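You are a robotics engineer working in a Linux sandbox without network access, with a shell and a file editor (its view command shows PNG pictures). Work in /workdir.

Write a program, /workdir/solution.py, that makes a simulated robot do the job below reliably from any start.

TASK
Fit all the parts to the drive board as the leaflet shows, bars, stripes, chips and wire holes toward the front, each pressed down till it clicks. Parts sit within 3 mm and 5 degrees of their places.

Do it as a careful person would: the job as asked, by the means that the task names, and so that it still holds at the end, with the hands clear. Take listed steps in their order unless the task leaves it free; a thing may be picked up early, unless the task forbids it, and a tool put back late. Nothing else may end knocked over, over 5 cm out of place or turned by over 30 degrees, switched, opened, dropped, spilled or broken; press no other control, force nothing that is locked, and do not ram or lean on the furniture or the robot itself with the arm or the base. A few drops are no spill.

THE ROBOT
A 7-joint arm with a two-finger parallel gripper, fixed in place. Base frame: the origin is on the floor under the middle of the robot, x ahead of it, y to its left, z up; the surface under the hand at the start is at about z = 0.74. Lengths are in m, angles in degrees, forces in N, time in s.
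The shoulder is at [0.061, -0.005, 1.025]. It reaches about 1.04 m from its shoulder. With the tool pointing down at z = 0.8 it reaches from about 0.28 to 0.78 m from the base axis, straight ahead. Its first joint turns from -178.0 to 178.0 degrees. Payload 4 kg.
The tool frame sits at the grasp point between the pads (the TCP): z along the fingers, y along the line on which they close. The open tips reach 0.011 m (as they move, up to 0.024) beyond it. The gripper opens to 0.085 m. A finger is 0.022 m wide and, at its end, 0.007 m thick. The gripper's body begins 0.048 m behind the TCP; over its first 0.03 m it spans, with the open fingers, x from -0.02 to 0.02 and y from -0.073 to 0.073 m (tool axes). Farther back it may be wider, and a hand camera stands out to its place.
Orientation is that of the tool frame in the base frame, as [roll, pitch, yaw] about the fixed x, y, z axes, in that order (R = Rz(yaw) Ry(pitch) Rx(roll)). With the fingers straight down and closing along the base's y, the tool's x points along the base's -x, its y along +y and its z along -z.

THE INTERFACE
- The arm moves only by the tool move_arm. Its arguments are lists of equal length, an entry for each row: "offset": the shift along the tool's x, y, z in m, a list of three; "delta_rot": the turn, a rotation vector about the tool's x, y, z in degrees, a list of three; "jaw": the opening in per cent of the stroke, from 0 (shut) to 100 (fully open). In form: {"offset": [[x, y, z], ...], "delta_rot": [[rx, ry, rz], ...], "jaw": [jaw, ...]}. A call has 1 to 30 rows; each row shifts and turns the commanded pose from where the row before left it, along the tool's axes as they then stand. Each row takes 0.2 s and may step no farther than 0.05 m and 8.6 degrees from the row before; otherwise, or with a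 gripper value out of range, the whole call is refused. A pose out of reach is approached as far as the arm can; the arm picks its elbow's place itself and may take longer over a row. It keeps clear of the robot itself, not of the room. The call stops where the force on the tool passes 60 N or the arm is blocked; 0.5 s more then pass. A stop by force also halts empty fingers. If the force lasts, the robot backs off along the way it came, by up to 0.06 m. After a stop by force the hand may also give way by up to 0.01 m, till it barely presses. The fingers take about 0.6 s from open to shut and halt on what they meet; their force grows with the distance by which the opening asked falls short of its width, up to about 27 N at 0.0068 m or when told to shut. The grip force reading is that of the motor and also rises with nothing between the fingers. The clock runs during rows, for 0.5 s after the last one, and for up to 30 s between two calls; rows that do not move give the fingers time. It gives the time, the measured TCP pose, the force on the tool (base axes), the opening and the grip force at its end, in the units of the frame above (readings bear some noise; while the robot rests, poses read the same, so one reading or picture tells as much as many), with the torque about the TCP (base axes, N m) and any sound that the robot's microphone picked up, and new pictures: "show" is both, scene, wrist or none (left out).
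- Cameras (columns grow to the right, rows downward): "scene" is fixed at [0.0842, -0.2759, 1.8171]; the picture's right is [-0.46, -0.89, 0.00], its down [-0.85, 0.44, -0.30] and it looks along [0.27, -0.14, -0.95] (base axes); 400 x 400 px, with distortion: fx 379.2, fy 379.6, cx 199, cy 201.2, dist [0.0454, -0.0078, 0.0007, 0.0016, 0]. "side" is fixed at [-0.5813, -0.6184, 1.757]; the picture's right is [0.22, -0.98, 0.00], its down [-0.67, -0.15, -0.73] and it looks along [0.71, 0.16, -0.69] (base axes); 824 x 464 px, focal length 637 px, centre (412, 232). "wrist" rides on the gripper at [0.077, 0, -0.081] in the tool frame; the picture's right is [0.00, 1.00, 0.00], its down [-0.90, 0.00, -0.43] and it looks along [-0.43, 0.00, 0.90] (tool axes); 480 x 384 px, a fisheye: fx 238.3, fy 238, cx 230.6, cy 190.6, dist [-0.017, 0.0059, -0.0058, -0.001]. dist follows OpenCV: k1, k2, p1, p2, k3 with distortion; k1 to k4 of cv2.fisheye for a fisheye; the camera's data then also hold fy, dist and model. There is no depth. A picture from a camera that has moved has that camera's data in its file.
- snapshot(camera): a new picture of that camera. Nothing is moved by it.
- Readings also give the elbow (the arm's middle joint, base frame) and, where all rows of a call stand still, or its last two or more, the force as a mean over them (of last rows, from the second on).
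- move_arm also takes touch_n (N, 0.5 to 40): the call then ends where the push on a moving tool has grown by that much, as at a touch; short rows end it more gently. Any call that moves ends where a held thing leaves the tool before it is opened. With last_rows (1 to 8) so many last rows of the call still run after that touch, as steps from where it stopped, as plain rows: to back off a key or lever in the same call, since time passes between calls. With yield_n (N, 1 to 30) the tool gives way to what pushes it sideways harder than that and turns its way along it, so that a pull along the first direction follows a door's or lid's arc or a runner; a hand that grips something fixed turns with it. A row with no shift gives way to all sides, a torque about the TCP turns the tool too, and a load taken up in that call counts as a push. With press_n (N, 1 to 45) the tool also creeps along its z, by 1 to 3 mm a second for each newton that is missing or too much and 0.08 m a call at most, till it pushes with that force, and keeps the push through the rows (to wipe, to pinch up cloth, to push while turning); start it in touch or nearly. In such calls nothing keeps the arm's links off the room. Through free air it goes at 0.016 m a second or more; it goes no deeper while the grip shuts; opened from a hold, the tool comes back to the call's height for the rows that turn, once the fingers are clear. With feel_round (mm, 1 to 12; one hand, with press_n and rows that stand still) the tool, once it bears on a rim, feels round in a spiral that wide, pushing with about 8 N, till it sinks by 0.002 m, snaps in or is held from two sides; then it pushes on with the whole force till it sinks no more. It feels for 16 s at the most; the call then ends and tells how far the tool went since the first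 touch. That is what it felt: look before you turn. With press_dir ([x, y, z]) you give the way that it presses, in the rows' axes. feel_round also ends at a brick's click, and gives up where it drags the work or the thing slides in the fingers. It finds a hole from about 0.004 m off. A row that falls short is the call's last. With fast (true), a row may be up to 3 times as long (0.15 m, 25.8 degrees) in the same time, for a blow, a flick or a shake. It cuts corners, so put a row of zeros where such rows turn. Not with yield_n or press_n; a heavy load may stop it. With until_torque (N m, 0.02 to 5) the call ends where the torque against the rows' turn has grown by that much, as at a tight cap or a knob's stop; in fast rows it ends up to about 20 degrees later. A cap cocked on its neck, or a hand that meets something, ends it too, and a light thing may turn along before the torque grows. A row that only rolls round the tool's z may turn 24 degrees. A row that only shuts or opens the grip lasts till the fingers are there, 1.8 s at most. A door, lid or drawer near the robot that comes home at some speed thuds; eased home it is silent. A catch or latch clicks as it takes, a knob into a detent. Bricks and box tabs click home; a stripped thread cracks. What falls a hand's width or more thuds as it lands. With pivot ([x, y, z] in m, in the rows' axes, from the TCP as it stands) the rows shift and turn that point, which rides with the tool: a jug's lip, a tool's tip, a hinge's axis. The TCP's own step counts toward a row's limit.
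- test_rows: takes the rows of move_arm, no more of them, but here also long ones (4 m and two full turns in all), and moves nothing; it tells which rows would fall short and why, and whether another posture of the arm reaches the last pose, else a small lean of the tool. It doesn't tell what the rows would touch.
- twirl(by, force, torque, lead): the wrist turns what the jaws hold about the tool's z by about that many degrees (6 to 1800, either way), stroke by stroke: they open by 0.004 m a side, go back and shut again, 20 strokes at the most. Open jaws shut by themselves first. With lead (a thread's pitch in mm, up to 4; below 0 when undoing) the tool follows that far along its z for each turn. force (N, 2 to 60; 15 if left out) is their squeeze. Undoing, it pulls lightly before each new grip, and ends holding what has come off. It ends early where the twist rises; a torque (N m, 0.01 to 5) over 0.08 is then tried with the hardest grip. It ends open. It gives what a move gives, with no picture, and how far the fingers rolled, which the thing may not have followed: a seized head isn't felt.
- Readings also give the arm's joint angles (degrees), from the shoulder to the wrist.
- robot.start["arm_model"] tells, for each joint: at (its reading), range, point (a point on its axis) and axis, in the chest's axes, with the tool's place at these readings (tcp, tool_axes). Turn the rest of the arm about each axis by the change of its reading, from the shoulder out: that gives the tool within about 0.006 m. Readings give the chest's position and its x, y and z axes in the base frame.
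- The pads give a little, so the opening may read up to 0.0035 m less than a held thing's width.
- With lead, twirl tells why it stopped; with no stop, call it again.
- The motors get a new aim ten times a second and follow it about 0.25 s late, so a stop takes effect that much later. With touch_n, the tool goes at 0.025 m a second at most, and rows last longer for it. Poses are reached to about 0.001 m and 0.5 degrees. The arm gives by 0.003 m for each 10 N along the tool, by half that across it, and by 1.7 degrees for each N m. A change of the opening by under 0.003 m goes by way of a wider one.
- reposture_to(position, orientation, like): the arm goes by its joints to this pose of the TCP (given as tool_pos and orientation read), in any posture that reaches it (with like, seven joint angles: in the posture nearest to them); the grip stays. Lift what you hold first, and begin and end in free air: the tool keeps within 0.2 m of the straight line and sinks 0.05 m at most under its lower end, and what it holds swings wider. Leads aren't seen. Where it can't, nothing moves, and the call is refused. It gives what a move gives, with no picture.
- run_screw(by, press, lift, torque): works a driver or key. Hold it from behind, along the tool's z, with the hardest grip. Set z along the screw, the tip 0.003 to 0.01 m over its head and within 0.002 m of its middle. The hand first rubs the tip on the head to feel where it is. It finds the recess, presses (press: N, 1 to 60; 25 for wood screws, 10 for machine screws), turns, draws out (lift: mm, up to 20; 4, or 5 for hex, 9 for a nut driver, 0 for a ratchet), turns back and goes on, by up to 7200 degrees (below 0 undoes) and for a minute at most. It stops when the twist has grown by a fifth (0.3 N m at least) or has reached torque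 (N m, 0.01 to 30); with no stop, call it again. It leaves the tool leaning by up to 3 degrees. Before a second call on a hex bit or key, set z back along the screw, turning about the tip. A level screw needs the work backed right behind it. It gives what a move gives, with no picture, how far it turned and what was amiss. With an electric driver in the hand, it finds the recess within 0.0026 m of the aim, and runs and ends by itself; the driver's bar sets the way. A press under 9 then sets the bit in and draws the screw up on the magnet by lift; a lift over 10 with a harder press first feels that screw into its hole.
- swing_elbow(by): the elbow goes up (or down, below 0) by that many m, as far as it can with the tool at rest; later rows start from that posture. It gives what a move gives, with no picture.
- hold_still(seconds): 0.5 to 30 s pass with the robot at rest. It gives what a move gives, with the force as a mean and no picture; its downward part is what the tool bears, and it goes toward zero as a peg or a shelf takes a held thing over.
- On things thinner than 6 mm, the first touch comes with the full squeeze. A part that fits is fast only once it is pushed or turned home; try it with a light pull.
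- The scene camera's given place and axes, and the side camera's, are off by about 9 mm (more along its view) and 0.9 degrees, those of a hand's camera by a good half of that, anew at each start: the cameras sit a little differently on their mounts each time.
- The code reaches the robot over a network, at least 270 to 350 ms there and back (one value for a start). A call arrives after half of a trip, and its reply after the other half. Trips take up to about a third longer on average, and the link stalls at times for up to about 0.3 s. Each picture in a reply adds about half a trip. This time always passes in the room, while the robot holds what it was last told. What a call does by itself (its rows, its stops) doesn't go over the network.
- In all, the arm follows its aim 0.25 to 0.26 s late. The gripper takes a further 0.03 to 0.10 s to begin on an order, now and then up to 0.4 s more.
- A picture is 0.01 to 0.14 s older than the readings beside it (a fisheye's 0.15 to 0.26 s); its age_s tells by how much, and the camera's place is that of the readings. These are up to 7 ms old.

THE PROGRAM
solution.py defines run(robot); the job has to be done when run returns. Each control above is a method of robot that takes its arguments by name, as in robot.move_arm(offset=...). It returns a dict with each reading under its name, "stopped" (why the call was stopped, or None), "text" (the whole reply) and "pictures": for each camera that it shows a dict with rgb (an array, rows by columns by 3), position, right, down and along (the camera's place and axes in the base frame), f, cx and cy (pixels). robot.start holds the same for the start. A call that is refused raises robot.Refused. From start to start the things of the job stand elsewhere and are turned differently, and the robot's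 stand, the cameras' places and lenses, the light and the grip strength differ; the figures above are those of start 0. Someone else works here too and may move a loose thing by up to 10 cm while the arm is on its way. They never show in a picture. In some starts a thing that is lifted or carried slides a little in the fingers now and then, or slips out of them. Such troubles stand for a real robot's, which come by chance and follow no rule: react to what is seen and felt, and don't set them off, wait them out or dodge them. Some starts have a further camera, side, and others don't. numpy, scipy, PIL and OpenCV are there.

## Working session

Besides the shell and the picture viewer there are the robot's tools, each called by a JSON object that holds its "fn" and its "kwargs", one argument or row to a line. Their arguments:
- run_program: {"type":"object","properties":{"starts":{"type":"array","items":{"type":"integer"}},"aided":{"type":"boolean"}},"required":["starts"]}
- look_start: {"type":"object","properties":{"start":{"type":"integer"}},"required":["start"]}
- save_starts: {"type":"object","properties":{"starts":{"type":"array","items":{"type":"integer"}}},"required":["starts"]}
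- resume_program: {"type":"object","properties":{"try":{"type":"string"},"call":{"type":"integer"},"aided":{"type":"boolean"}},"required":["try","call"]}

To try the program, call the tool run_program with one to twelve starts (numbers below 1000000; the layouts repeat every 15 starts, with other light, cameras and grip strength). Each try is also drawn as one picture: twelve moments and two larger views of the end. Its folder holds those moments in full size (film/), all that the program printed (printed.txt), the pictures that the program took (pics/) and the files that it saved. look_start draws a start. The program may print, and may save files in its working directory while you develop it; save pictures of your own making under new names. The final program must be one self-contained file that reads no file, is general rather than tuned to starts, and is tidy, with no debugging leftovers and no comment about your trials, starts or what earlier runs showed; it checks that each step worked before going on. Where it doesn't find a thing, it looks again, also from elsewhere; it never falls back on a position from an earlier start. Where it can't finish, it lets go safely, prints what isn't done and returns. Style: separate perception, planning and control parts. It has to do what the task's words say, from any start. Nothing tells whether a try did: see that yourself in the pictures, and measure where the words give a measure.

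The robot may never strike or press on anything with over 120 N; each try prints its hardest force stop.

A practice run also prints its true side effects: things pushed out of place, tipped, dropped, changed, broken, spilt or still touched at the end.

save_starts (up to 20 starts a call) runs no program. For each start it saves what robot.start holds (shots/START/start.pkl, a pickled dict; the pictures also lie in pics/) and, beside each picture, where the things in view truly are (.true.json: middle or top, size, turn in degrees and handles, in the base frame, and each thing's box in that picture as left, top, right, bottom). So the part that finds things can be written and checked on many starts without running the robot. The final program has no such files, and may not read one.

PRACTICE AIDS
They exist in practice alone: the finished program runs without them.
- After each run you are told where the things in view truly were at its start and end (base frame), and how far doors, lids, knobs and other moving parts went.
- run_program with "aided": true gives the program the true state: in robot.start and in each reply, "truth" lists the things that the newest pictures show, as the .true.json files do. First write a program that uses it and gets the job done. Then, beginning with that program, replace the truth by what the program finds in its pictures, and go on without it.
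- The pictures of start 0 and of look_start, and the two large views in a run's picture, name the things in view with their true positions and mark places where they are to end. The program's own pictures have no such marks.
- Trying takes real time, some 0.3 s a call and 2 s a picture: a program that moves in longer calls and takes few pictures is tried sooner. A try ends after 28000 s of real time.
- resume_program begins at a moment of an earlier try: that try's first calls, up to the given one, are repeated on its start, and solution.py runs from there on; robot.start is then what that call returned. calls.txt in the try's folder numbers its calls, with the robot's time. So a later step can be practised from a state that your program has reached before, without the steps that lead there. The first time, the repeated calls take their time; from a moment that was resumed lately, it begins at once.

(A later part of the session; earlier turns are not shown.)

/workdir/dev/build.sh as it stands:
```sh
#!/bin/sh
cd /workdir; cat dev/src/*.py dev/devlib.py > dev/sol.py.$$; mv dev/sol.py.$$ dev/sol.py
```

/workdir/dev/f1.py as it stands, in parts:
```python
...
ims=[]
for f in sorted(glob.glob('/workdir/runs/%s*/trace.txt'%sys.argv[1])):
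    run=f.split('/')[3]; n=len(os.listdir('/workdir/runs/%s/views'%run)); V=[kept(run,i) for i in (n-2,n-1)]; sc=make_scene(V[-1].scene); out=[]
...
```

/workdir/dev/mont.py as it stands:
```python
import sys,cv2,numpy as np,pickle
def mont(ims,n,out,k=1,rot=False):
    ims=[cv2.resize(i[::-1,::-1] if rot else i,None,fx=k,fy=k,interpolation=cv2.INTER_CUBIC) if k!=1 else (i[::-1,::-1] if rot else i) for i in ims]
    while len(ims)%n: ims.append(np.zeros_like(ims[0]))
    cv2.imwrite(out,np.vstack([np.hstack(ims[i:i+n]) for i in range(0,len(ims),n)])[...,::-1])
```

{"fn": "run_program", "kwargs": {
  "starts": [212,214,215,217,224,227,229,230,232,239]
}}

```text
start 212: the program ran to its end; ended at 2078 s after 1093 calls; force stops 0; side effects: none; picture: runs/023_start212/film.png
truly, at the start (base frame, m): film capacitor middle [0.357, -0.548, 0.75], turned 145.0 degrees; film capacitor middle [0.467, -0.201, 0.747], turned -101.0 degrees; red fuse middle [0.32, -0.726, 0.744], turned 117.0 degrees; blue fuse middle [0.521, -0.159, 0.744], turned 172.0 degrees; orange fuse middle [0.09, -0.545, 0.744], turned 61.0 degrees; three-way connector middle [0.338, -0.267, 0.752], turned 125.0 degrees; two-way connector middle [0.279, -0.411, 0.752], turned -140.0 degrees; four-way connector middle [0.377, -0.24, 0.752], turned -69.0 degrees; cube relay middle [0.423, -0.26, 0.756], turned 142.0 degrees; cube relay middle [0.318, -0.781, 0.756], turned 45.0 degrees; cube relay middle [0.783, -0.322, 0.751], turned 50.0 degrees; red card middle [0.319, -0.588, 0.774], turned -135.0 degrees; purple card middle [0.681, -0.224, 0.774], turned -133.0 degrees; ring inductor middle [0.728, -0.078, 0.759], turned 146.0 degrees; power module middle [0.592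, -0.086, 0.753], turned -96.0 degrees; round capacitor middle [0.537, -0.216, 0.764], turned -43.0 degrees
truly, at the end (base frame, m): film capacitor middle [0.446, -0.414, 0.784], turned 45.0 degrees; film capacitor middle [0.414, -0.446, 0.783], turned 45.0 degrees; red fuse middle [0.407, -0.376, 0.784], turned -135.0 degrees; blue fuse middle [0.378, -0.406, 0.784], turned 45.0 degrees; orange fuse middle [0.348, -0.435, 0.784], turned 45.0 degrees; three-way connector middle [0.498, -0.285, 0.78], turned -135.0 degrees; two-way connector middle [0.471, -0.312, 0.78], turned -135.0 degrees; four-way connector middle [0.441, -0.342, 0.78], turned -135.0 degrees; cube relay middle [0.532, -0.322, 0.783], turned -135.0 degrees; cube relay middle [0.504, -0.351, 0.783], turned -135.0 degrees; cube relay middle [0.475, -0.379, 0.783], turned -135.0 degrees; red card middle [0.391, -0.486, 0.791], turned -135.0 degrees; purple card middle [0.369, -0.464, 0.791], turned -135.0 degrees; ring inductor middle [0.526, -0.407, 0.786], turned -135.0 degrees; power module middle [0.425, -0.513, 0.78], turned -135.0 degrees; round capacitor middle [0.491, -0.442, 0.791], turned -135.0 degrees
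fitted 19

start 214: the program ran to its end; ended at 2179 s after 1150 calls; force stops 0; side effects: none; picture: runs/023_start214/film.png
truly, at the start (base frame, m): film capacitor middle [0.087, -0.621, 0.747], turned -135.0 degrees; film capacitor middle [0.583, -0.452, 0.747], turned -99.0 degrees; red fuse middle [0.444, -0.607, 0.744], turned 119.0 degrees; blue fuse middle [0.823, -0.383, 0.744], turned -179.0 degrees; orange fuse middle [0.141, -0.48, 0.744], turned -111.0 degrees; three-way connector middle [0.336, -0.362, 0.752], turned -135.0 degrees; two-way connector middle [0.535, -0.507, 0.752], turned 58.0 degrees; four-way connector middle [0.31, -0.327, 0.752], turned -42.0 degrees; cube relay middle [0.523, -0.117, 0.756], turned -9.0 degrees; cube relay middle [0.367, -0.731, 0.751], turned 87.0 degrees; cube relay middle [0.738, -0.166, 0.756], turned -142.0 degrees; red card middle [0.283, -0.623, 0.774], turned -135.0 degrees; purple card middle [0.638, -0.243, 0.774], turned -135.0 degrees; ring inductor middle [0.506, -0.181, 0.759], turned -40.0 degrees; power module middle [0.519, -0.277, 0.753], turned -135.0 degrees; round capacitor middle [0.706, -0.351, 0.764], turned 90.0 degrees
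truly, at the end (base frame, m): film capacitor middle [0.411, -0.449, 0.783], turned -135.0 degrees; film capacitor middle [0.379, -0.481, 0.783], turned -135.0 degrees; red fuse middle [0.372, -0.412, 0.784], turned -135.0 degrees; blue fuse middle [0.342, -0.441, 0.784], turned 45.0 degrees; orange fuse middle [0.312, -0.471, 0.784], turned -135.0 degrees; three-way connector middle [0.462, -0.321, 0.78], turned -135.0 degrees; two-way connector middle [0.436, -0.348, 0.78], turned -135.0 degrees; four-way connector middle [0.406, -0.378, 0.78], turned -135.0 degrees; cube relay middle [0.44, -0.414, 0.783], turned -135.0 degrees; cube relay middle [0.468, -0.386, 0.783], turned -135.0 degrees; cube relay middle [0.496, -0.358, 0.783], turned -135.0 degrees; red card middle [0.355, -0.522, 0.791], turned -135.0 degrees; purple card middle [0.333, -0.5, 0.791], turned -134.0 degrees; ring inductor middle [0.491, -0.443, 0.786], turned 45.0 degrees; power module middle [0.39, -0.548, 0.78], turned -135.0 degrees; round capacitor middle [0.456, -0.476, 0.791], turned -135.0 degrees
fitted 19

start 215: the program ran to its end; ended at 1958 s after 1056 calls; force stops 0; side effects: none; picture: runs/023_start215/film.png
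truly, at the start (base frame, m): film capacitor middle [0.336, -0.533, 0.751], turned 88.0 degrees; film capacitor middle [0.5, -0.199, 0.755], turned 31.0 degrees; red fuse middle [0.427, -0.578, 0.747], turned 51.0 degrees; blue fuse middle [0.409, -0.249, 0.744], turned 170.0 degrees; orange fuse middle [0.376, -0.774, 0.744], turned 36.0 degrees; three-way connector middle [0.135, -0.502, 0.752], turned -119.0 degrees; two-way connector middle [0.26, -0.403, 0.752], turned -146.0 degrees; four-way connector middle [0.366, -0.285, 0.752], turned -156.0 degrees; cube relay middle [0.502, -0.153, 0.756], turned -119.0 degrees; cube relay middle [0.504, -0.542, 0.751], turned -152.0 degrees; cube relay middle [0.588, -0.282, 0.751], turned -31.0 degrees; red card middle [0.319, -0.588, 0.774], turned -135.0 degrees; purple card middle [0.674, -0.207, 0.774], turned -135.0 degrees; ring inductor middle [0.462, -0.189, 0.759], turned -150.0 degrees; power module middle [0.576, -0.091, 0.753], turned -151.0 degrees; round capacitor middle [0.71, -0.081, 0.764], turned 137.0 degrees
truly, at the end (base frame, m): film capacitor middle [0.414, -0.445, 0.783], turned 45.0 degrees; film capacitor middle [0.446, -0.414, 0.783], turned -135.0 degrees; red fuse middle [0.407, -0.376, 0.784], turned -135.0 degrees; blue fuse middle [0.378, -0.406, 0.784], turned -135.0 degrees; orange fuse middle [0.348, -0.436, 0.784], turned 45.0 degrees; three-way connector middle [0.498, -0.286, 0.78], turned -135.0 degrees; two-way connector middle [0.471, -0.313, 0.78], turned -134.0 degrees; four-way connector middle [0.441, -0.342, 0.78], turned -135.0 degrees; cube relay middle [0.532, -0.323, 0.783], turned -135.0 degrees; cube relay middle [0.475, -0.379, 0.783], turned -135.0 degrees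; cube relay middle [0.503, -0.35, 0.783], turned -135.0 degrees; red card middle [0.39, -0.486, 0.791], turned -135.0 degrees; purple card middle [0.368, -0.465, 0.791], turned -135.0 degrees; ring inductor middle [0.526, -0.407, 0.786], turned 45.0 degrees; power module middle [0.425, -0.513, 0.78], turned -135.0 degrees; round capacitor middle [0.491, -0.442, 0.791], turned -135.0 degrees
fitted 19

start 217: the program ran to its end; ended at 1867 s after 976 calls; force stops 0; side effects: none; picture: runs/023_start217/film.png
truly, at the start (base frame, m): film capacitor middle [0.556, -0.28, 0.747], turned 75.0 degrees; film capacitor middle [0.692, 0.269, 0.747], turned -110.0 degrees; red fuse middle [0.659, 0.027, 0.747], turned 90.0 degrees; blue fuse middle [0.361, 0.53, 0.744], turned 139.0 degrees; orange fuse middle [0.325, -0.141, 0.744], turned -133.0 degrees; three-way connector middle [0.395, 0.071, 0.752], turned -40.0 degrees; two-way connector middle [0.44, 0.181, 0.752], turned 89.0 degrees; four-way connector middle [0.592, 0.587, 0.752], turned 62.0 degrees; cube relay middle [0.444, 0.325, 0.751], turned 138.0 degrees; cube relay middle [0.443, -0.123, 0.756], turned -134.0 degrees; cube relay middle [0.735, 0.389, 0.756], turned 85.0 degrees; red card middle [0.599, -0.084, 0.774], turned -88.0 degrees; purple card middle [0.573, 0.43, 0.774], turned -90.0 degrees; ring inductor middle [0.523, 0.58, 0.759], turned -58.0 degrees; power module middle [0.444, 0.39, 0.753], turned -12.0 degrees; round capacitor middle [0.652, 0.551, 0.764], turned 51.0 degrees
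truly, at the end (base frame, m): film capacitor middle [0.558, 0.123, 0.783], turned -90.0 degrees; film capacitor middle [0.558, 0.078, 0.783], turned -90.0 degrees; red fuse middle [0.504, 0.122, 0.784], turned -90.0 degrees; blue fuse middle [0.504, 0.08, 0.784], turned -90.0 degrees; orange fuse middle [0.504, 0.038, 0.784], turned -90.0 degrees; three-way connector middle [0.504, 0.25, 0.78], turned -90.0 degrees; two-way connector middle [0.504, 0.212, 0.78], turned -90.0 degrees; four-way connector middle [0.504, 0.17, 0.78], turned -90.0 degrees; cube relay middle [0.554, 0.168, 0.783], turned -90.0 degrees; cube relay middle [0.554, 0.248, 0.783], turned -90.0 degrees; cube relay middle [0.554, 0.208, 0.783], turned -90.0 degrees; red card middle [0.57, 0.032, 0.791], turned -90.0 degrees; purple card middle [0.539, 0.032, 0.791], turned -90.0 degrees; ring inductor middle [0.61, 0.184, 0.786], turned -90.0 degrees; power module middle [0.613, 0.038, 0.78], turned -90.0 degrees; round capacitor middle [0.61, 0.092, 0.791], turned -90.0 degrees
fitted 19

start 224: the program ran to its end; ended at 2169 s after 1195 calls; force stops 0; side effects: none; picture: runs/023_start224/film.png
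truly, at the start (base frame, m): film capacitor middle [0.725, 0.037, 0.747], turned 88.0 degrees; film capacitor middle [0.762, 0.383, 0.747], turned 80.0 degrees; red fuse middle [0.373, -0.059, 0.744], turned -49.0 degrees; blue fuse middle [0.706, 0.29, 0.751], turned 51.0 degrees; orange fuse middle [0.507, 0.024, 0.747], turned -90.0 degrees; three-way connector middle [0.46, 0.063, 0.752], turned 24.0 degrees; two-way connector middle [0.75, -0.01, 0.752], turned 157.0 degrees; four-way connector middle [0.488, 0.232, 0.747], turned 69.0 degrees; cube relay middle [0.482, 0.155, 0.756], turned 53.0 degrees; cube relay middle [0.489, -0.053, 0.751], turned 61.0 degrees; cube relay middle [0.64, 0.54, 0.756], turned 83.0 degrees; red card middle [0.646, -0.067, 0.774], turned -89.0 degrees; purple card middle [0.623, 0.43, 0.774], turned -90.0 degrees; ring inductor middle [0.668, 0.318, 0.755], turned 71.0 degrees; power module middle [0.469, 0.491, 0.753], turned -50.0 degrees; round capacitor middle [0.588, 0.313, 0.764], turned -101.0 degrees
truly, at the end (base frame, m): film capacitor middle [0.608, 0.123, 0.783], turned -90.0 degrees; film capacitor middle [0.608, 0.078, 0.783], turned 90.0 degrees; red fuse middle [0.554, 0.122, 0.784], turned -90.0 degrees; blue fuse middle [0.554, 0.08, 0.784], turned -90.0 degrees; orange fuse middle [0.554, 0.038, 0.784], turned -90.0 degrees; three-way connector middle [0.554, 0.25, 0.78], turned -90.0 degrees; two-way connector middle [0.554, 0.213, 0.78], turned -90.0 degrees; four-way connector middle [0.554, 0.17, 0.78], turned -91.0 degrees; cube relay middle [0.604, 0.248, 0.783], turned -90.0 degrees; cube relay middle [0.604, 0.168, 0.783], turned -90.0 degrees; cube relay middle [0.604, 0.208, 0.783],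 turned -90.0 degrees; red card middle [0.62, 0.032, 0.791], turned -89.0 degrees; purple card middle [0.589, 0.032, 0.791], turned -90.0 degrees; ring inductor middle [0.66, 0.184, 0.786], turned 90.0 degrees; power module middle [0.663, 0.038, 0.78], turned -90.0 degrees; round capacitor middle [0.66, 0.091, 0.791], turned -91.0 degrees
fitted 19

start 227: the program ran to its end; ended at 2193 s after 1118 calls; force stops 0; side effects: none; picture: runs/023_start227/film.png
truly, at the start (base frame, m): film capacitor middle [0.357, -0.548, 0.75], turned 145.0 degrees; film capacitor middle [0.467, -0.201, 0.747], turned -101.0 degrees; red fuse middle [0.32, -0.726, 0.744], turned 117.0 degrees; blue fuse middle [0.521, -0.159, 0.744], turned 172.0 degrees; orange fuse middle [0.09, -0.545, 0.744], turned 61.0 degrees; three-way connector middle [0.338, -0.267, 0.752], turned 125.0 degrees; two-way connector middle [0.279, -0.411, 0.752], turned -140.0 degrees; four-way connector middle [0.377, -0.24, 0.752], turned -69.0 degrees; cube relay middle [0.423, -0.26, 0.756], turned 142.0 degrees; cube relay middle [0.318, -0.781, 0.756], turned 45.0 degrees; cube relay middle [0.783, -0.322, 0.751], turned 49.0 degrees; red card middle [0.319, -0.588, 0.774], turned -135.0 degrees; purple card middle [0.681, -0.224, 0.774], turned -133.0 degrees; ring inductor middle [0.728, -0.079, 0.759], turned 146.0 degrees; power module middle [0.592, -0.086, 0.753], turned -96.0 degrees; round capacitor middle [0.537, -0.216, 0.764], turned -43.0 degrees
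truly, at the end (base frame, m): film capacitor middle [0.446, -0.414, 0.783], turned 45.0 degrees; film capacitor middle [0.414, -0.445, 0.783], turned 45.0 degrees; red fuse middle [0.407, -0.376, 0.784], turned -135.0 degrees; blue fuse middle [0.378, -0.406, 0.784], turned 45.0 degrees; orange fuse middle [0.348, -0.435, 0.784], turned 45.0 degrees; three-way connector middle [0.498, -0.286, 0.78], turned -135.0 degrees; two-way connector middle [0.471, -0.313, 0.78], turned -135.0 degrees; four-way connector middle [0.441, -0.343, 0.78], turned -135.0 degrees; cube relay middle [0.532, -0.323, 0.783], turned -135.0 degrees; cube relay middle [0.503, -0.351, 0.783], turned -135.0 degrees; cube relay middle [0.475, -0.379, 0.783], turned -135.0 degrees; red card middle [0.39, -0.487, 0.791], turned -135.0 degrees; purple card middle [0.369, -0.465, 0.791], turned -135.0 degrees; ring inductor middle [0.526, -0.407, 0.786], turned -135.0 degrees; power module middle [0.425, -0.513, 0.78], turned -135.0 degrees; round capacitor middle [0.491, -0.442, 0.791], turned -135.0 degrees
fitted 19

start 229: the program ran to its end; ended at 2302 s after 1175 calls; force stops 0; side effects: none; picture: runs/023_start229/film.png
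truly, at the start (base frame, m): film capacitor middle [0.087, -0.621, 0.747], turned -135.0 degrees; film capacitor middle [0.583, -0.452, 0.747], turned -99.0 degrees; red fuse middle [0.444, -0.607, 0.744], turned 119.0 degrees; blue fuse middle [0.823, -0.383, 0.744], turned -179.0 degrees; orange fuse middle [0.141, -0.48, 0.744], turned -111.0 degrees; three-way connector middle [0.336, -0.362, 0.752], turned -135.0 degrees; two-way connector middle [0.535, -0.507, 0.752], turned 58.0 degrees; four-way connector middle [0.31, -0.327, 0.752], turned -42.0 degrees; cube relay middle [0.523, -0.117, 0.756], turned -9.0 degrees; cube relay middle [0.367, -0.731, 0.751], turned 87.0 degrees; cube relay middle [0.738, -0.166, 0.756], turned -142.0 degrees; red card middle [0.283, -0.623, 0.774], turned -135.0 degrees; purple card middle [0.638, -0.243, 0.774], turned -135.0 degrees; ring inductor middle [0.506, -0.181, 0.759], turned -40.0 degrees; power module middle [0.519, -0.277, 0.753], turned -135.0 degrees; round capacitor middle [0.706, -0.351, 0.764], turned 90.0 degrees
truly, at the end (base frame, m): film capacitor middle [0.411, -0.449, 0.784], turned -135.0 degrees; film capacitor middle [0.379, -0.481, 0.783], turned -135.0 degrees; red fuse middle [0.372, -0.411, 0.784], turned -135.0 degrees; blue fuse middle [0.342, -0.441, 0.784], turned 45.0 degrees; orange fuse middle [0.312, -0.471, 0.784], turned -135.0 degrees; three-way connector middle [0.462, -0.321, 0.78], turned -135.0 degrees; two-way connector middle [0.436, -0.348, 0.78], turned -135.0 degrees; four-way connector middle [0.406, -0.378, 0.78], turned -135.0 degrees; cube relay middle [0.44, -0.414, 0.783], turned -135.0 degrees; cube relay middle [0.468, -0.386, 0.783], turned -135.0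 degrees; cube relay middle [0.496, -0.358, 0.783], turned -135.0 degrees; red card middle [0.355, -0.522, 0.791], turned -135.0 degrees; purple card middle [0.333, -0.5, 0.791], turned -135.0 degrees; ring inductor middle [0.491, -0.443, 0.786], turned 45.0 degrees; power module middle [0.39, -0.548, 0.78], turned -135.0 degrees; round capacitor middle [0.456, -0.477, 0.791], turned -135.0 degrees
fitted 19

start 230: the program ran to its end; ended at 1788 s after 978 calls; force stops 0; side effects: none; picture: runs/023_start230/film.png
truly, at the start (base frame, m): film capacitor middle [0.336, -0.533, 0.751], turned 88.0 degrees; film capacitor middle [0.5, -0.199, 0.755], turned 31.0 degrees; red fuse middle [0.427, -0.578, 0.747], turned 51.0 degrees; blue fuse middle [0.409, -0.249, 0.744], turned 170.0 degrees; orange fuse middle [0.376, -0.774, 0.744], turned 36.0 degrees; three-way connector middle [0.135, -0.502, 0.752], turned -119.0 degrees; two-way connector middle [0.26, -0.403, 0.752], turned -146.0 degrees; four-way connector middle [0.366, -0.285, 0.752], turned -156.0 degrees; cube relay middle [0.502, -0.153, 0.756], turned -119.0 degrees; cube relay middle [0.504, -0.542, 0.751], turned -152.0 degrees; cube relay middle [0.588, -0.282, 0.751], turned -31.0 degrees; red card middle [0.319, -0.588, 0.774], turned -135.0 degrees; purple card middle [0.674, -0.207, 0.774], turned -135.0 degrees; ring inductor middle [0.462, -0.189, 0.759], turned -150.0 degrees; power module middle [0.576, -0.091, 0.753], turned -151.0 degrees; round capacitor middle [0.71, -0.081, 0.764], turned 137.0 degrees
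truly, at the end (base frame, m): film capacitor middle [0.414, -0.445, 0.783], turned 45.0 degrees; film capacitor middle [0.446, -0.414, 0.783], turned -135.0 degrees; red fuse middle [0.408, -0.376, 0.784], turned -135.0 degrees; blue fuse middle [0.378, -0.406, 0.784], turned -135.0 degrees; orange fuse middle [0.348, -0.436, 0.784], turned 45.0 degrees; three-way connector middle [0.498, -0.286, 0.78], turned -135.0 degrees; two-way connector middle [0.471, -0.313, 0.78], turned -135.0 degrees; four-way connector middle [0.441, -0.342, 0.78], turned -135.0 degrees; cube relay middle [0.532, -0.322, 0.783], turned -135.0 degrees; cube relay middle [0.475, -0.379, 0.783], turned -135.0 degrees; cube relay middle [0.503, -0.35, 0.783], turned -135.0 degrees; red card middle [0.39, -0.487, 0.791], turned -135.0 degrees; purple card middle [0.368, -0.465, 0.791], turned -135.0 degrees; ring inductor middle [0.526, -0.407, 0.786], turned 45.0 degrees; power module middle [0.425, -0.513, 0.78], turned -135.0 degrees; round capacitor middle [0.491, -0.442, 0.791], turned -135.0 degrees
fitted 19

start 232: the program ran to its end; ended at 1808 s after 954 calls; force stops 0; side effects: none; picture: runs/023_start232/film.png
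truly, at the start (base frame, m): film capacitor middle [0.556, -0.28, 0.747], turned 75.0 degrees; film capacitor middle [0.692, 0.269, 0.747], turned -110.0 degrees; red fuse middle [0.659, 0.027, 0.747], turned 90.0 degrees; blue fuse middle [0.361, 0.53, 0.744], turned 139.0 degrees; orange fuse middle [0.325, -0.141, 0.744], turned -133.0 degrees; three-way connector middle [0.395, 0.071, 0.752], turned -40.0 degrees; two-way connector middle [0.44, 0.181, 0.752], turned 89.0 degrees; four-way connector middle [0.592, 0.587, 0.752], turned 62.0 degrees; cube relay middle [0.444, 0.325, 0.751], turned 138.0 degrees; cube relay middle [0.443, -0.123, 0.756], turned -134.0 degrees; cube relay middle [0.735, 0.389, 0.756], turned 85.0 degrees; red card middle [0.599, -0.084, 0.774], turned -88.0 degrees; purple card middle [0.573, 0.43, 0.774], turned -90.0 degrees; ring inductor middle [0.523, 0.58, 0.759], turned -58.0 degrees; power module middle [0.444, 0.39, 0.753], turned -12.0 degrees; round capacitor middle [0.652, 0.551, 0.764], turned 51.0 degrees
truly, at the end (base frame, m): film capacitor middle [0.558, 0.122, 0.783], turned -90.0 degrees; film capacitor middle [0.558, 0.078, 0.783], turned -90.0 degrees; red fuse middle [0.504, 0.122, 0.784], turned -90.0 degrees; blue fuse middle [0.504, 0.08, 0.784], turned -90.0 degrees; orange fuse middle [0.504, 0.038, 0.784], turned -90.0 degrees; three-way connector middle [0.504, 0.25, 0.78], turned -90.0 degrees; two-way connector middle [0.504, 0.212, 0.78], turned -90.0 degrees; four-way connector middle [0.504, 0.171, 0.78], turned -90.0 degrees; cube relay middle [0.554, 0.168, 0.783], turned -90.0 degrees; cube relay middle [0.554, 0.248, 0.783], turned -90.0 degrees; cube relay middle [0.554, 0.208,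 0.783], turned -90.0 degrees; red card middle [0.57, 0.032, 0.791], turned -90.0 degrees; purple card middle [0.539, 0.032, 0.791], turned -90.0 degrees; ring inductor middle [0.61, 0.184, 0.786], turned 90.0 degrees; power module middle [0.613, 0.038, 0.78], turned -90.0 degrees; round capacitor middle [0.61, 0.092, 0.791], turned -89.0 degrees
fitted 19

start 239: the program ran to its end; ended at 1989 s after 1071 calls; force stops 0; side effects: none; picture: runs/023_start239/film.png
truly, at the start (base frame, m): film capacitor middle [0.725, 0.037, 0.747], turned 88.0 degrees; film capacitor middle [0.762, 0.383, 0.747], turned 80.0 degrees; red fuse middle [0.373, -0.059, 0.744], turned -49.0 degrees; blue fuse middle [0.706, 0.29, 0.751], turned 51.0 degrees; orange fuse middle [0.507, 0.024, 0.747], turned -90.0 degrees; three-way connector middle [0.46, 0.063, 0.752], turned 24.0 degrees; two-way connector middle [0.75, -0.01, 0.752], turned 157.0 degrees; four-way connector middle [0.488, 0.232, 0.747], turned 69.0 degrees; cube relay middle [0.482, 0.155, 0.756], turned 53.0 degrees; cube relay middle [0.489, -0.053, 0.751], turned 61.0 degrees; cube relay middle [0.64, 0.54, 0.756], turned 83.0 degrees; red card middle [0.646, -0.067, 0.774], turned -89.0 degrees; purple card middle [0.623, 0.43, 0.774], turned -90.0 degrees; ring inductor middle [0.668, 0.318, 0.755], turned 71.0 degrees; power module middle [0.469, 0.491, 0.753], turned -50.0 degrees; round capacitor middle [0.588, 0.313, 0.764], turned -101.0 degrees
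truly, at the end (base frame, m): film capacitor middle [0.608, 0.123, 0.783], turned -90.0 degrees; film capacitor middle [0.608, 0.078, 0.783], turned 90.0 degrees; red fuse middle [0.554, 0.122, 0.784], turned -90.0 degrees; blue fuse middle [0.554, 0.08, 0.784], turned -90.0 degrees; orange fuse middle [0.554, 0.038, 0.784], turned -90.0 degrees; three-way connector middle [0.554, 0.25, 0.78], turned -89.0 degrees; two-way connector middle [0.554, 0.212, 0.78], turned -90.0 degrees; four-way connector middle [0.554, 0.17, 0.78], turned -89.0 degrees; cube relay middle [0.604, 0.248, 0.783], turned -90.0 degrees; cube relay middle [0.604, 0.168, 0.783], turned -90.0 degrees; cube relay middle [0.604, 0.209, 0.783], turned -90.0 degrees; red card middle [0.62, 0.033, 0.791], turned -90.0 degrees; purple card middle [0.589, 0.032, 0.791], turned -90.0 degrees; ring inductor middle [0.66, 0.184, 0.786], turned 90.0 degrees; power module middle [0.663, 0.038, 0.78], turned -90.0 degrees; round capacitor middle [0.66, 0.093, 0.791], turned -91.0 degrees
fitted 19
```

```bash
cd /workdir; grep -E ">>|CRASH|NOT DONE|lost|popped" runs/023_*/trace.txt | sed 's#runs/023_start##; s#/trace.txt##' | cut -c1-170; grep -c REFUSED runs/023_*/replies.txt | grep -v ":0"; cat dev/f1.py; export OMP_NUM_THREADS=1; cd dev; python3 f1.py 023_ 2>&1 | tail -12 | cut -c1-260
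```

```text
212:1431.2 c758 v116 >> Setback: the ring inductor is not where it was.
214:1353.3 c734 v117 >> Setback: the relay is not where it was.
214:1391.4 c754 v122 >> Setback: the relay is not where it was.
215: 292.9 c152 v26 lost stopped in row 18: the held thing left the tool; the commanded pose is now the measured one [ 0.1 -0.3  0.8] 0.1
215: 312.6 c165 v29 >> Setback: the film capacitor slipped out of the fingers.
215:1080.3 c584 v90 >> Setback: something is in the way of the relay.
215:1256.2 c677 v103 lost stopped in row 21: the held thing left the tool; the commanded pose is now the measured one [ 0.1 -0.5  0.8] 0.0
215:1275.7 c690 v106 >> Setback: the relay slipped out of the fingers.
224: 805.8 c453 v75 >> Setback: the 3-way connector is not where it was.
224:1961.1 c1073 v166 >> Setback: the transformer has turned in the fingers.
224:2001.7 c1097 v170 >> Setback: the transformer is not where it was.
224:2087.6 c1147 v177 >> Setback: something is in the way of the transformer.
229: 249.8 c129 v31 >> Setback: the film capacitor is not where it was.
229: 599.8 c320 v57 >> Setback: the fingers missed the blue fuse.
229:1460.0 c744 v121 >> Setback: the relay is not where it was.
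239: 859.5 c470 v71 lost stopped in row 8: the held thing left the tool; the commanded pose is now the measured one [0.7 0.1 0.8] 0.0
239: 884.5 c484 v74 >> Setback: the 2-way connector slipped out of the fingers.
239:1476.9 c789 v119 lost stopped in row 1: the held thing left the tool; the commanded pose is now the measured one [ 0.4 -0.3  0.8] 0.0
239:1496.0 c802 v122 >> Setback: the ring inductor slipped out of the fingers.
239:1536.0 c825 v125 lost stopped in row 10: the held thing left the tool; the commanded pose is now the measured one [ 0.5 -0.3  0.8] 0.0
239:1554.6 c838 v128 >> Setback: the ring inductor slipped out of the fingers.
runs/023_start224/replies.txt:1
from d import *
ims=[]
for f in sorted(glob.glob('/workdir/runs/%s*/trace.txt'%sys.argv[1])):
    run=f.split('/')[3]; n=len(os.listdir('/workdir/runs/%s/views'%run)); V=[kept(run,i) for i in (n-2,n-1)]; sc=make_scene(V[-1].scene); out=[]
    for seat in LEAFLET_ORDER[-4:]:
        things=[(BOARD,sc.board)]+[(s.kind.shape,sc.board@s.pose) for s in LEAFLET_ORDER if s is not seat]; pose=sc.board@seat.pose
        q,fo=fit_edges(V,seat.kind.shape,pose,(0.002,)*3+(0.1,)*3,(3.5,2.5,2,1.5),things); m=seat.kind.shape.middle
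        out.append('%s %s %.0f° %.2f'%(seat.kind.name[:5],((carry(q,m)-carry(pose,m))@sc.board[:3,:3]/MM).round(1),apart(q,pose)[1],edge_share(fo)))
    print(run[9:],' | '.join(out))
    for v,x in ((V[0],-0.102),(V[1],0.026),(V[1],0.102)):
        ims.append(Virt(v,carry(sc.board,(x,0.05,0.06)),0.042,210).text(run[9:]).im)
mont(ims,6,'/workdir/v/a.png')
212 heat  [-0.2  0.1  0.8] 1° 0.71 | round [-0.2  0.1  1.3] 1° 0.67 | round [-0.   0.1  1.4] 1° 0.68 | trans [-0.6  0.3  2.7] 0° 0.80
214 heat  [ 0.1 -0.7  1.2] 1° 0.62 | round [-1.  -1.   2.3] 3° 0.70 | round [ 0.1 -0.3  1.6] 1° 0.67 | trans [-0.4  0.3  0.9] 2° 0.73
215 heat  [0.5 0.  0.5] 0° 0.75 | round [0.3 0.1 1.2] 1° 0.74 | round [0.5 0.1 1.1] 2° 0.78 | trans [-0.3  0.1  1.4] 1° 0.83
217 heat  [0.3 0.4 1.1] 0° 0.70 | round [0.  0.3 1.5] 0° 0.75 | round [0.4 0.2 1.6] 1° 0.72 | trans [-0.6  0.4  1.7] 0° 0.85
224 heat  [0.3 0.4 1. ] 0° 0.74 | round [0.3 0.2 1.5] 1° 0.74 | round [1.2 0.2 1.9] 3° 0.73 | trans [-0.2  0.3  1.7] 1° 0.84
227 heat  [ 0.2 -0.   0.7] 1° 0.67 | round [-0.  -0.1  1.8] 1° 0.69 | round [-0.1 -0.1  2.4] 1° 0.70 | trans [-0.1  0.3  2.2] 1° 0.85
229 heat  [ 0.4 -0.2  1.1] 1° 0.59 | round [ 0.3 -0.3  1.2] 2° 0.65 | round [ 0.4 -0.3  1.3] 1° 0.62 | trans [-0.2  0.2  2.3] 2° 0.73
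230 heat  [0.3 0.  1.1] 0° 0.74 | round [ 0.3 -0.3  1.7] 0° 0.74 | round [0.6 0.  1.8] 2° 0.79 | trans [ 0.2 -0.6  2.3] 1° 0.85
232 heat  [0.2 0.2 0.8] 0° 0.73 | round [0.1 0.  1.6] 0° 0.74 | round [0.  0.  1.4] 1° 0.74 | trans [0.  0.1 1.7] 1° 0.86
239 heat  [ 0.3  0.2 -0.3] 1° 0.64 | round [ 0.2  0.6 -0.7] 2° 0.72 | round [-0.2  1.  -0.7] 1° 0.71 | trans [-0.2 -0.5  1.5] 2° 0.64
```

View /workdir/v/a.png

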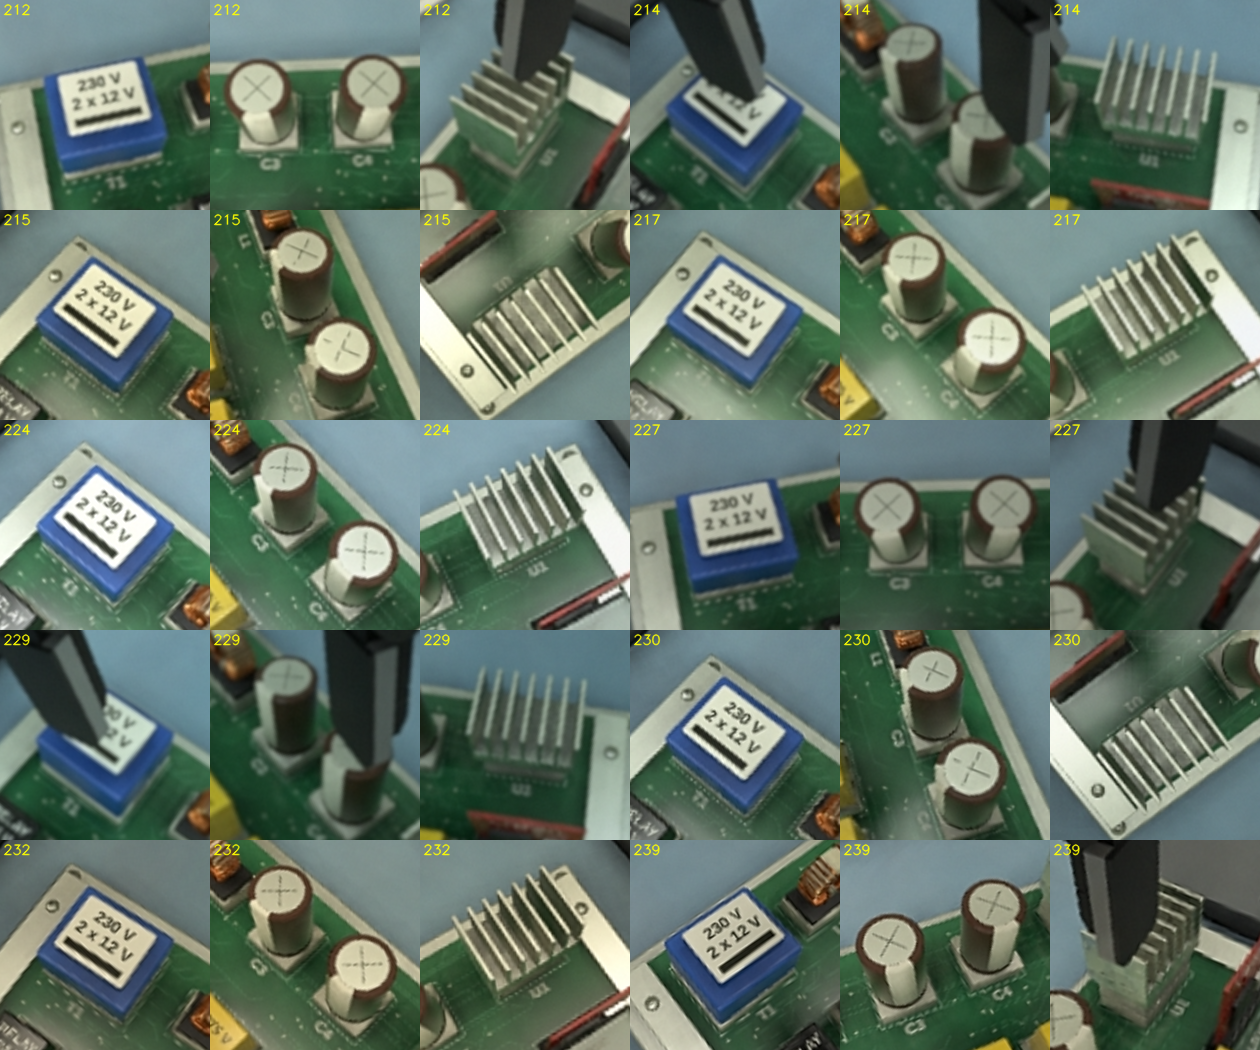

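```bash
cd /workdir; awk '/===== 18/{p=1} p' runs/023_start224/trace.txt | cut -c1-200; grep REFUSED runs/023_start224/replies.txt | cut -c1-250
```

```text
1916.0 c1047 v162 ===== 18 transformer cpu 162 rss 265
1925.3 c1052 v163 see transformer 1 at [421.  37.  19.] tilt 0 flat col 0.75 edge 0.78 top 13768 front 742 moved [0.3 0.7 0. ][-0.   0.  -0.7]
1931.3 c1056 v164 see transformer 2 at [421.  37.  20.] tilt 0 flat col 0.71 edge 0.84 top 20654 front 1487 moved [-0.  -0.2  0.2][ 0.  -0.   0.2]
1931.3 c1056 v164 plan transformer y w37 lean -0>-0 gaps 6.0 6.0 cost 0.7 FINAL
1939.7 c1061 v165 see transformer 3 at [421.  37.  20.] tilt 0 flat col 0.70 edge 0.84 top 29461 front 2174 moved [-0. -0. -0.][-0.   0.  -0.1]
1946.4 c1065 v165 grasp False [ 0.4 -0.5 -0.7][ 0.  -0.1 -0. ] [ 0.1 -0.1  0.1]
1948.0 c1066 v165 closed 37.9 37.0 [ 0.1 -0.1  0.2] 29.8
1950.8 c1068 v165 lifted 37.9 [ 0.2  0.  -1.9] []
1961.1 c1073 v166 held 0.28 [ 0.6  0.2 -0. ][-0.  -0.3 -0.1]
1961.1 c1073 v166 >> Setback: the transformer has turned in the fingers.
1971.4 c1077 v166 put True [ 1.   0.4 17.8] [-0.1  0.3 -1.1]
1984.3 c1085 v167 see transformer 1 None
2001.7 c1097 v170 parts 1 of 1 sought ['transformer']
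2001.7 c1097 v170 >> Setback: the transformer is not where it was.
2008.3 c1101 v171 see transformer 1 at [ 500. -205.   19.] tilt 0 flat col 0.57 edge 0.81 top 5336 front 712 moved [-0.1  0.3 -0.3][-0.   0.   0.3]
2014.7 c1105 v172 see transformer 2 at [ 500. -205.   20.] tilt 0 flat col 0.51 edge 0.82 top 16477 front 1509 moved [-0.  -0.2  0.2][ 0.  -0.  -0.2]
2014.7 c1105 v172 plan transformer x w43 lean -0>-0 gaps 6.0 6.0 cost 0.6 FINAL
2022.5 c1110 v173 see transformer 3 at [ 500. -205.   20.] tilt 0 flat col 0.58 edge 0.82 top 26927 front 2201 moved [-0.   0.1 -0. ][-0.   0.  -0.2]
2029.4 c1114 v173 grasp False [ 0.9  0.8 -1.3][ 0.2 -0.4  0.1] [ 0.3 -0.4 -0.8]
2031.4 c1115 v173 closed 44.0 43.0 [-0.2 -0.2  0.1] 30.1
2034.4 c1117 v173 lifted 44.0 [-0.1  0.1 -1.8] []
2044.8 c1122 v174 held 0.47 [ 0.3  0.1 -0.6][0.  0.3 0.1]
2044.8 c1122 v174 board seen [ 0.3 -0.7  0.4][-0.1 -0.   0.1]
2061.0 c1131 v174 put True [-0.5  1.2  6.7] [ 0.4 -0.2 -1.9]
2087.6 c1147 v177 parts 1 of 1 sought []
2087.6 c1147 v177 >> Setback: something is in the way of the transformer.
2094.9 c1151 v178 see transformer 1 at [ 471. -218.   19.] tilt 0 flat col 0.59 edge 0.76 top 12190 front 786 moved [-1.3 -0.3 -6.3][ 0.1 -0.   0.1]
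2100.6 c1155 v179 see transformer 2 at [ 471. -217.   20.] tilt 0 flat col 0.63 edge 0.82 top 19219 front 1404 moved [0.2 0.2 0.4][-0.  0. -0.]
2100.6 c1155 v179 plan transformer x w43 lean -0>-0 gaps 6.0 6.0 cost 0.6 FINAL
2109.4 c1160 v180 see transformer 3 at [ 471. -217.   20.] tilt 0 flat col 0.65 edge 0.87 top 28504 front 2074 moved [-0.1 -0.1  0.1][ 0. -0.  0.]
2116.4 c1164 v180 grasp False [-0.1  0.1 -1.2][0.1 0.1 0.1] [-0.7  0.5 -0.6]
2118.1 c1165 v180 closed 44.0 43.0 [ 0.1 -0.2  0.1] 30.0
2120.9 c1167 v180 lifted 44.0 [ 0.2 -0.1 -2.2] []
2130.6 c1172 v181 held 0.71 [-0.8  1.5  0.1][-0.1 -0.6  0.1]
2130.6 c1172 v181 board seen [ 0.8 -0.8  0.3][-0.1  0.   0.1]
2135.5 c1175 v181 down True [-1.2  0.4  6.9][-0.1 -0.  -0. ] [-0.3  0.7 -2.1] False
2142.2 c1176 v181 sound heard: snap
2142.2 c1176 v181 pressed 3: it sank and bears again, or is h [-1.   0.1  0.8] [-2.8 -1.1  6.6] True ['the tool went since the first touch: [-0.0001, -0.0002, -0.0053]', 'heard: snap']
2142.2 c1176 v181 press [657.8 242.2 802.2] [-2.8 -1.1  6.6] True
2147.0 c1179 v181 left [-0.6  0.3 -0.3] True
2148.0 c1180 v182 confirm at [-102.   50.   47.] tilt 0 col 0.50 edge 0.81 top 11141 front 593 moved [-0.  -0.3  1.2][-0.3 -0.1  0.3]
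2148.0 c1180 v182 ===== end
727 reposture_to REFUSED it found no way there; nothing moved
```

```bash
cd /workdir; grep -E "^(106[6-9]|107[0-8]|111[5-9]|112[0-6]) " runs/023_start224/replies.txt | sed -E 's/joint angles: [^|]*\|//; s/wrist_torque: [^|]*\|//; s/orientation: [^|]*\|//' | cut -c1-250; cat dev/d.py | head -60; sed -n 1,30p dev/v2.py
```

```text
1066 move_arm {'offset': 3, 'delta_rot': 3, 'jaw': 3} t: 1948.0 | tool_pos: [0.6454, -0.2819, 0.7798] |  force: [1.5, 0.7, 0.5] | mean force: [0.11, -0.09, 0.19] |  grip_width: 0.0379 | gripper_force: 29.8 | joint angles: [-17.0, 61.9, 22.3, 55.9, -2
1067 move_arm {'offset': 3, 'delta_rot': 3, 'jaw': 3} t: 1949.5 | tool_pos: [0.6456, -0.2813, 0.7874] |  force: [0.3, 0.2, -1.8] |  grip_width: 0.0379 | gripper_force: 29.7 | joint angles: [-17.0, 61.3, 22.4, 55.6, -21.4, 66.5, -54.7]
1068 move_arm {'offset': 3, 'delta_rot': 3, 'jaw': 3} t: 1950.8 | tool_pos: [0.6456, -0.2815, 0.7873] |  force: [0.1, 0.2, -1.0] | mean force: [0.19, 0.01, -1.85] |  grip_width: 0.0379 | gripper_force: 29.8 | joint angles: [-17.0, 61.4, 22.4, 55.6, -
1069 move_arm {'offset': 3, 'delta_rot': 3, 'jaw': 3} t: 1952.2 | tool_pos: [0.6459, -0.2823, 0.7946] |  force: [1.1, 0.2, -2.3] |  grip_width: 0.0379 | gripper_force: 29.5 | joint angles: [-17.0, 60.9, 22.5, 55.2, -21.3, 67.4, -54.8]
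1070 test_rows {'offset': 16, 'delta_rot': 16, 'jaw': 16} every row is in reach
1071 move_arm {'offset': 27, 'delta_rot': 27, 'jaw': 27} t: 1958.8 | tool_pos: [0.6581, 0.2407, 0.8647] |  force: [1.0, -0.6, -2.6] |  grip_width: 0.0276 | gripper_force: 29.8 | joint angles: [14.9, 56.5, -18.8, 51.6, 16.3, 74.1, 60.2]
1072 move_arm {'offset': 2, 'delta_rot': 2, 'jaw': 2} t: 1960.1 | tool_pos: [0.6595, 0.2416, 0.833] |  force: [0.8, 0.4, 1.1] |  grip_width: 0.0276 | gripper_force: 29.6 | joint angles: [14.9, 58.4, -18.4, 53.5, 16.7, 70.2, 59.7]
1073 move_arm {'offset': 1, 'delta_rot': 1, 'jaw': 1, 'show': 'wrist'} t: 1961.1 | tool_pos: [0.6592, 0.2415, 0.833] |  force: [1.2, 0.2, 1.5] | mean force: [1.06, 0.72, 1.68] |  grip_width: 0.0276 | gripper_force: 29.8 | joint angles: [14.8, 58.3, -
1074 test_rows {'offset': 14, 'delta_rot': 14, 'jaw': 14} every row is in reach
1075 move_arm {'offset': 24, 'delta_rot': 24, 'jaw': 24} t: 1968.7 | tool_pos: [0.3924, -0.3356, 0.8096] |  force: [0.8, -0.6, -1.7] |  grip_width: 0.0276 | gripper_force: 29.5 | joint angles: [-35.4, 39.1, 15.3, 99.9, -14.1, 43.0, -1.9]
1076 move_arm {'offset': 1, 'delta_rot': 1, 'jaw': 1} t: 1969.7 | tool_pos: [0.3927, -0.3355, 0.8094] |  force: [-0.3, 0.0, -1.7] |  grip_width: 0.0276 | gripper_force: 30.1 | joint angles: [-35.3, 39.1, 15.3, 99.9, -14.1, 42.9, -1.9]
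1077 move_arm {'offset': 3, 'delta_rot': 3, 'jaw': 3, 'touch_n': 2} t: 1971.4 | tool_pos: [0.3932, -0.3328, 0.7971] |  force: [-0.1, 0.3, -1.1] |  grip_width: 0.0276 | gripper_force: 29.5 |  stopped in row 3: the force on the tool changed by as much 
1078 move_arm {'offset': 2, 'delta_rot': 2, 'jaw': 2} t: 1972.7 | tool_pos: [0.3932, -0.3328, 0.7971] |  force: [-0.2, 0.1, 0.5] | mean force: [0.07, 0.12, -0.24] |  grip_width: 0.0276 | gripper_force: 30.0 | joint angles: [-35.3, 40.3, 15.0, 100.6, 
1115 move_arm {'offset': 3, 'delta_rot': 3, 'jaw': 3} t: 2031.4 | tool_pos: [0.4025, -0.3609, 0.7752] |  force: [0.2, -0.6, 1.6] | mean force: [-0.17, -0.18, 0.08] |  grip_width: 0.044 | gripper_force: 30.1 | joint angles: [-19.1, 51.9, 46.6, 97.0, -
1116 move_arm {'offset': 3, 'delta_rot': 3, 'jaw': 3} t: 2033.0 | tool_pos: [0.403, -0.3615, 0.7828] |  force: [0.2, -0.1, -2.5] |  grip_width: 0.044 | gripper_force: 30.0 | joint angles: [-18.8, 51.3, 47.1, 96.7, -46.1, 53.0, -88.2]
1117 move_arm {'offset': 3, 'delta_rot': 3, 'jaw': 3} t: 2034.4 | tool_pos: [0.4031, -0.3615, 0.7832] |  force: [0.7, -1.0, -0.9] | mean force: [-0.11, 0.15, -1.75] |  grip_width: 0.044 | gripper_force: 30.2 | joint angles: [-18.8, 51.2, 47.1, 96.7, 
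1118 move_arm {'offset': 3, 'delta_rot': 3, 'jaw': 3} t: 2035.8 | tool_pos: [0.4024, -0.3616, 0.7923] |  force: [0.9, 0.2, -1.6] |  grip_width: 0.044 | gripper_force: 29.6 | joint angles: [-18.5, 50.4, 47.8, 96.4, -45.2, 54.0, -88.7]
1119 test_rows {'offset': 16, 'delta_rot': 16, 'jaw': 16} every row is in reach
1120 move_arm {'offset': 27, 'delta_rot': 27, 'jaw': 27} t: 2042.4 | tool_pos: [0.6604, 0.2382, 0.8589] |  force: [-0.1, 0.3, -2.0] |  grip_width: 0.044 | gripper_force: 30.0 | joint angles: [26.0, 55.9, 12.2, 51.6, -10.9, 73.9, -15.9]
1121 move_arm {'offset': 2, 'delta_rot': 2, 'jaw': 2} t: 2043.8 | tool_pos: [0.661, 0.2378, 0.8262] |  force: [0.4, -0.8, -2.0] |  grip_width: 0.044 | gripper_force: 29.5 | joint angles: [26.0, 57.7, 11.9, 53.9, -11.0, 69.7, -15.7]
1122 move_arm {'offset': 1, 'delta_rot': 1, 'jaw': 1, 'show': 'wrist'} t: 2044.8 | tool_pos: [0.6608, 0.2377, 0.8259] |  force: [1.0, -0.6, -0.8] | mean force: [-0.01, -0.12, -1.74] |  grip_width: 0.044 | gripper_force: 29.6 | joint angles: [26.0, 57
1123 move_arm {'offset': 3, 'delta_rot': 3, 'jaw': 3, 'touch_n': 4} t: 2046.6 | tool_pos: [0.6557, 0.2415, 0.8169] |  force: [0.4, -0.5, -1.8] |  grip_width: 0.044 | gripper_force: 29.7 | joint angles: [26.5, 57.9, 11.7, 55.5, -11.0, 68.1, -15.6]
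1124 move_arm {'offset': 2, 'delta_rot': 2, 'jaw': 2, 'touch_n': 4} t: 2048.2 | tool_pos: [0.6563, 0.2419, 0.8152] |  force: [-0.1, 0.8, -2.6] |  grip_width: 0.044 | gripper_force: 30.0 |  stopped in row 2: the force on the tool changed by as much as
1125 move_arm {'offset': 3, 'delta_rot': 3, 'jaw': 3} t: 2049.6 | tool_pos: [0.6574, 0.2412, 0.8296] |  force: [0.3, -0.1, -2.7] |  grip_width: 0.044 | gripper_force: 30.0 | joint angles: [26.4, 57.2, 11.7, 54.3, -10.8, 69.8, -15.7]
1126 test_rows {'offset': 14, 'delta_rot': 14, 'jaw': 14} every row is in reach
import sys,pickle,time; sys.path.insert(0,'/workdir/dev')
import os; os.system('sh /workdir/dev/build.sh')
from sol import *
from mont import mont
np.set_printoptions(suppress=True,linewidth=170,precision=3)
def rpy(o): return Rotation.from_euler('xyz',o,degrees=True).as_matrix()
H12=frame(Rotation.from_rotvec([0.42,0.44,0.25],degrees=True).as_matrix(),np.array([-0.52,1.89,0.62])*MM)
B12=frame(turn(Z,-90),(0.557,0.0897,0.74))
def load(p): return pickle.load(open(f'/workdir/runs/{p}/log.pkl','rb'))
def mkview(l,H=H12):
    v=View(l['pictures']['wrist'],frame(rpy(l['orientation']),l['tool_pos']),l['grip_width']); v.pose=v.given@H; return v
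def save(n,im): cv2.imwrite(f'/workdir/v/{n}.png',np.clip(im,0,255).astype(np.uint8)[...,::-1])
def rect(v,P,xr,yr,z,res):
    xs=np.arange(xr[0],xr[1],res); ys=np.arange(yr[1],yr[0],-res); A,Bb=np.meshgrid(xs,ys)
    p=carry(P,np.stack([A,Bb,A*0+z],-1)*MM); uv=v.project(p); return v.sample(uv),v.contains(uv)
class Virt:
    def __init__(s,v,P,half=0.032,n=384):
        z=unit(P-v.eye); x=np.cross(z,Z)
        if np.linalg.norm(x)<0.2: x=-v.pose[:3,0]+z*(z@v.pose[:3,0])
        x=unit(x); y=np.cross(z,x); g=np.linspace(-half,half,n); A,Bb=np.meshgrid(g,g)
        s.im=np.ascontiguousarray(np.clip(v.sample(v.project(P+A[...,None]*x+Bb[...,None]*y)),0,255).astype(np.uint8))
        s.v,s.P,s.x,s.y,s.z,s.half,s.n=v,P,x,y,z,half,n
    def px(s,Q):
        d=Q-s.v.eye; Q=s.v.eye+d*(np.linalg.norm(s.P-s.v.eye)/(d@s.z))[:,None]-s.P
        return (np.stack([Q@s.x,Q@s.y],1)/s.half+1)/2*(s.n-1)
    def dots(s,Q,c=(255,0,255),r=1):
        for p in s.px(Q):
            if np.abs(p).max()<1e4: cv2.circle(s.im,(int(p[0]*16),int(p[1]*16)),int(r*16),c,-1,cv2.LINE_AA,4)
        return s
    def shape(s,sh,pose,c=(255,0,255)):
        i=visible_edges(s.v,sh,pose,()); return s.dots(carry(pose,sh.edges[0][i]),c)
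    def text(s,t): cv2.putText(s.im,t,(3,14),0,0.45,(255,255,0),1,cv2.LINE_AA); return s
import glob,json
def survey_log(i): return load(os.path.basename(glob.glob(f'/workdir/runs/009_start{i}')[0] if i<8 else f'010_start{i}'))
def truth(i): return json.load(open(f'/workdir/shots/{i}/pics/000_scene.true.json'))['things']
CAL=pickle.load(open('/workdir/v/cal.pkl','rb'))
def survey(i):
    B,M=CAL[i]; return B,[mkview(l,M) for l in survey_log(i) if l['tag']!='scene']
def mosaic(V,B,xr,yr,z,res):
    xs=np.arange(xr[0],xr[1],res); ys=np.arange(yr[1],yr[0],-res); A,Bb=np.meshgrid(xs,ys)
    p=carry(B,np.stack([A,Bb,A*0+z],-1)*MM); best=np.zeros(A.shape); im=np.zeros(A.shape+(3,),np.float32)
    for v in V:
        uv=v.project(p); small=p[::6,::6]; ok=v.shows(small.reshape(-1,3)).reshape(small.shape[:2])
        ok=cv2.resize(cv2.erode(ok.astype(np.uint8),np.ones((3,3))),A.shape[::-1],interpolation=0)
        d=v.eye-p; r=np.linalg.norm(d,axis=-1); q=ok*(d[...,2]/r)**4/r
        m=q>best; im[m]=v.sample(uv)[m]; best[m]=q[m]
    return im
FURN=pickle.load(open('/workdir/v/furn.pkl','rb'))
KINDS={s.kind.name:s.kind for s in LEAFLET_ORDER}
TN={'three-way connector':'3-way connector','two-way connector':'2-way connector','four-way connector':'4-way connector','cube relay':'relay'}
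def world(i):
    B,V=survey(i); T,Lf=FURN[i]; things=[(BOARD,B),*[(TRAYS[k],T[k]) for k in T],(LEAFLET,Lf)]
    for v in V: balance(v,B,things)
    return B,V,things
def tr(i): return [(KINDS[TN.get(t['name'],t['name'])],t) for t in truth(i)]
def errs(kind,p,t):
    tilt=angle_between(p[:3,2],Z); yaw=heading(p[:3,0]); per=180 if kind.symmetric else 360
    return np.linalg.norm(carry(p,kind.shape.middle)-t['centre'])*1000,tilt-t.get('tilt',0),(yaw-t['yaw']+per/2)%per-per/2
def scene_of(i):
    F=pickle.load(open('/workdir/v/found.pkl','rb')); B,V=survey(i); sc=Scene(B); sc.map_furniture(V)
from d import *
# crops round a named loose/held part with overlay of the state's pose
run=sys.argv[1]; name=sys.argv[2]; half=float(sys.argv[3])*MM; ns=eval(sys.argv[4]); over=len(sys.argv)>5
ims=[]
for n in ns:
    v=kept(run,n); sc=v.scene
    if sc['load'] and sc['load'][0].startswith(name): k,p=KINDS[sc['load'][0]],v.tool@sc['load'][1]
    else:
        c=[(KINDS[a],b) for a,b in sc['loose'] if a.startswith(name)]
        if not c: continue
        k,p=min(c,key=lambda e:np.linalg.norm(v.project(e[1][:3,3])-v.centre))
    w=Virt(v,carry(p,k.shape.middle),half,256).text('v%d'%n)
    if over: w.shape(k.shape,p)
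    ims.append(w.im)
mont(ims,5,'/workdir/v/a.png'); print(len(ims))
```

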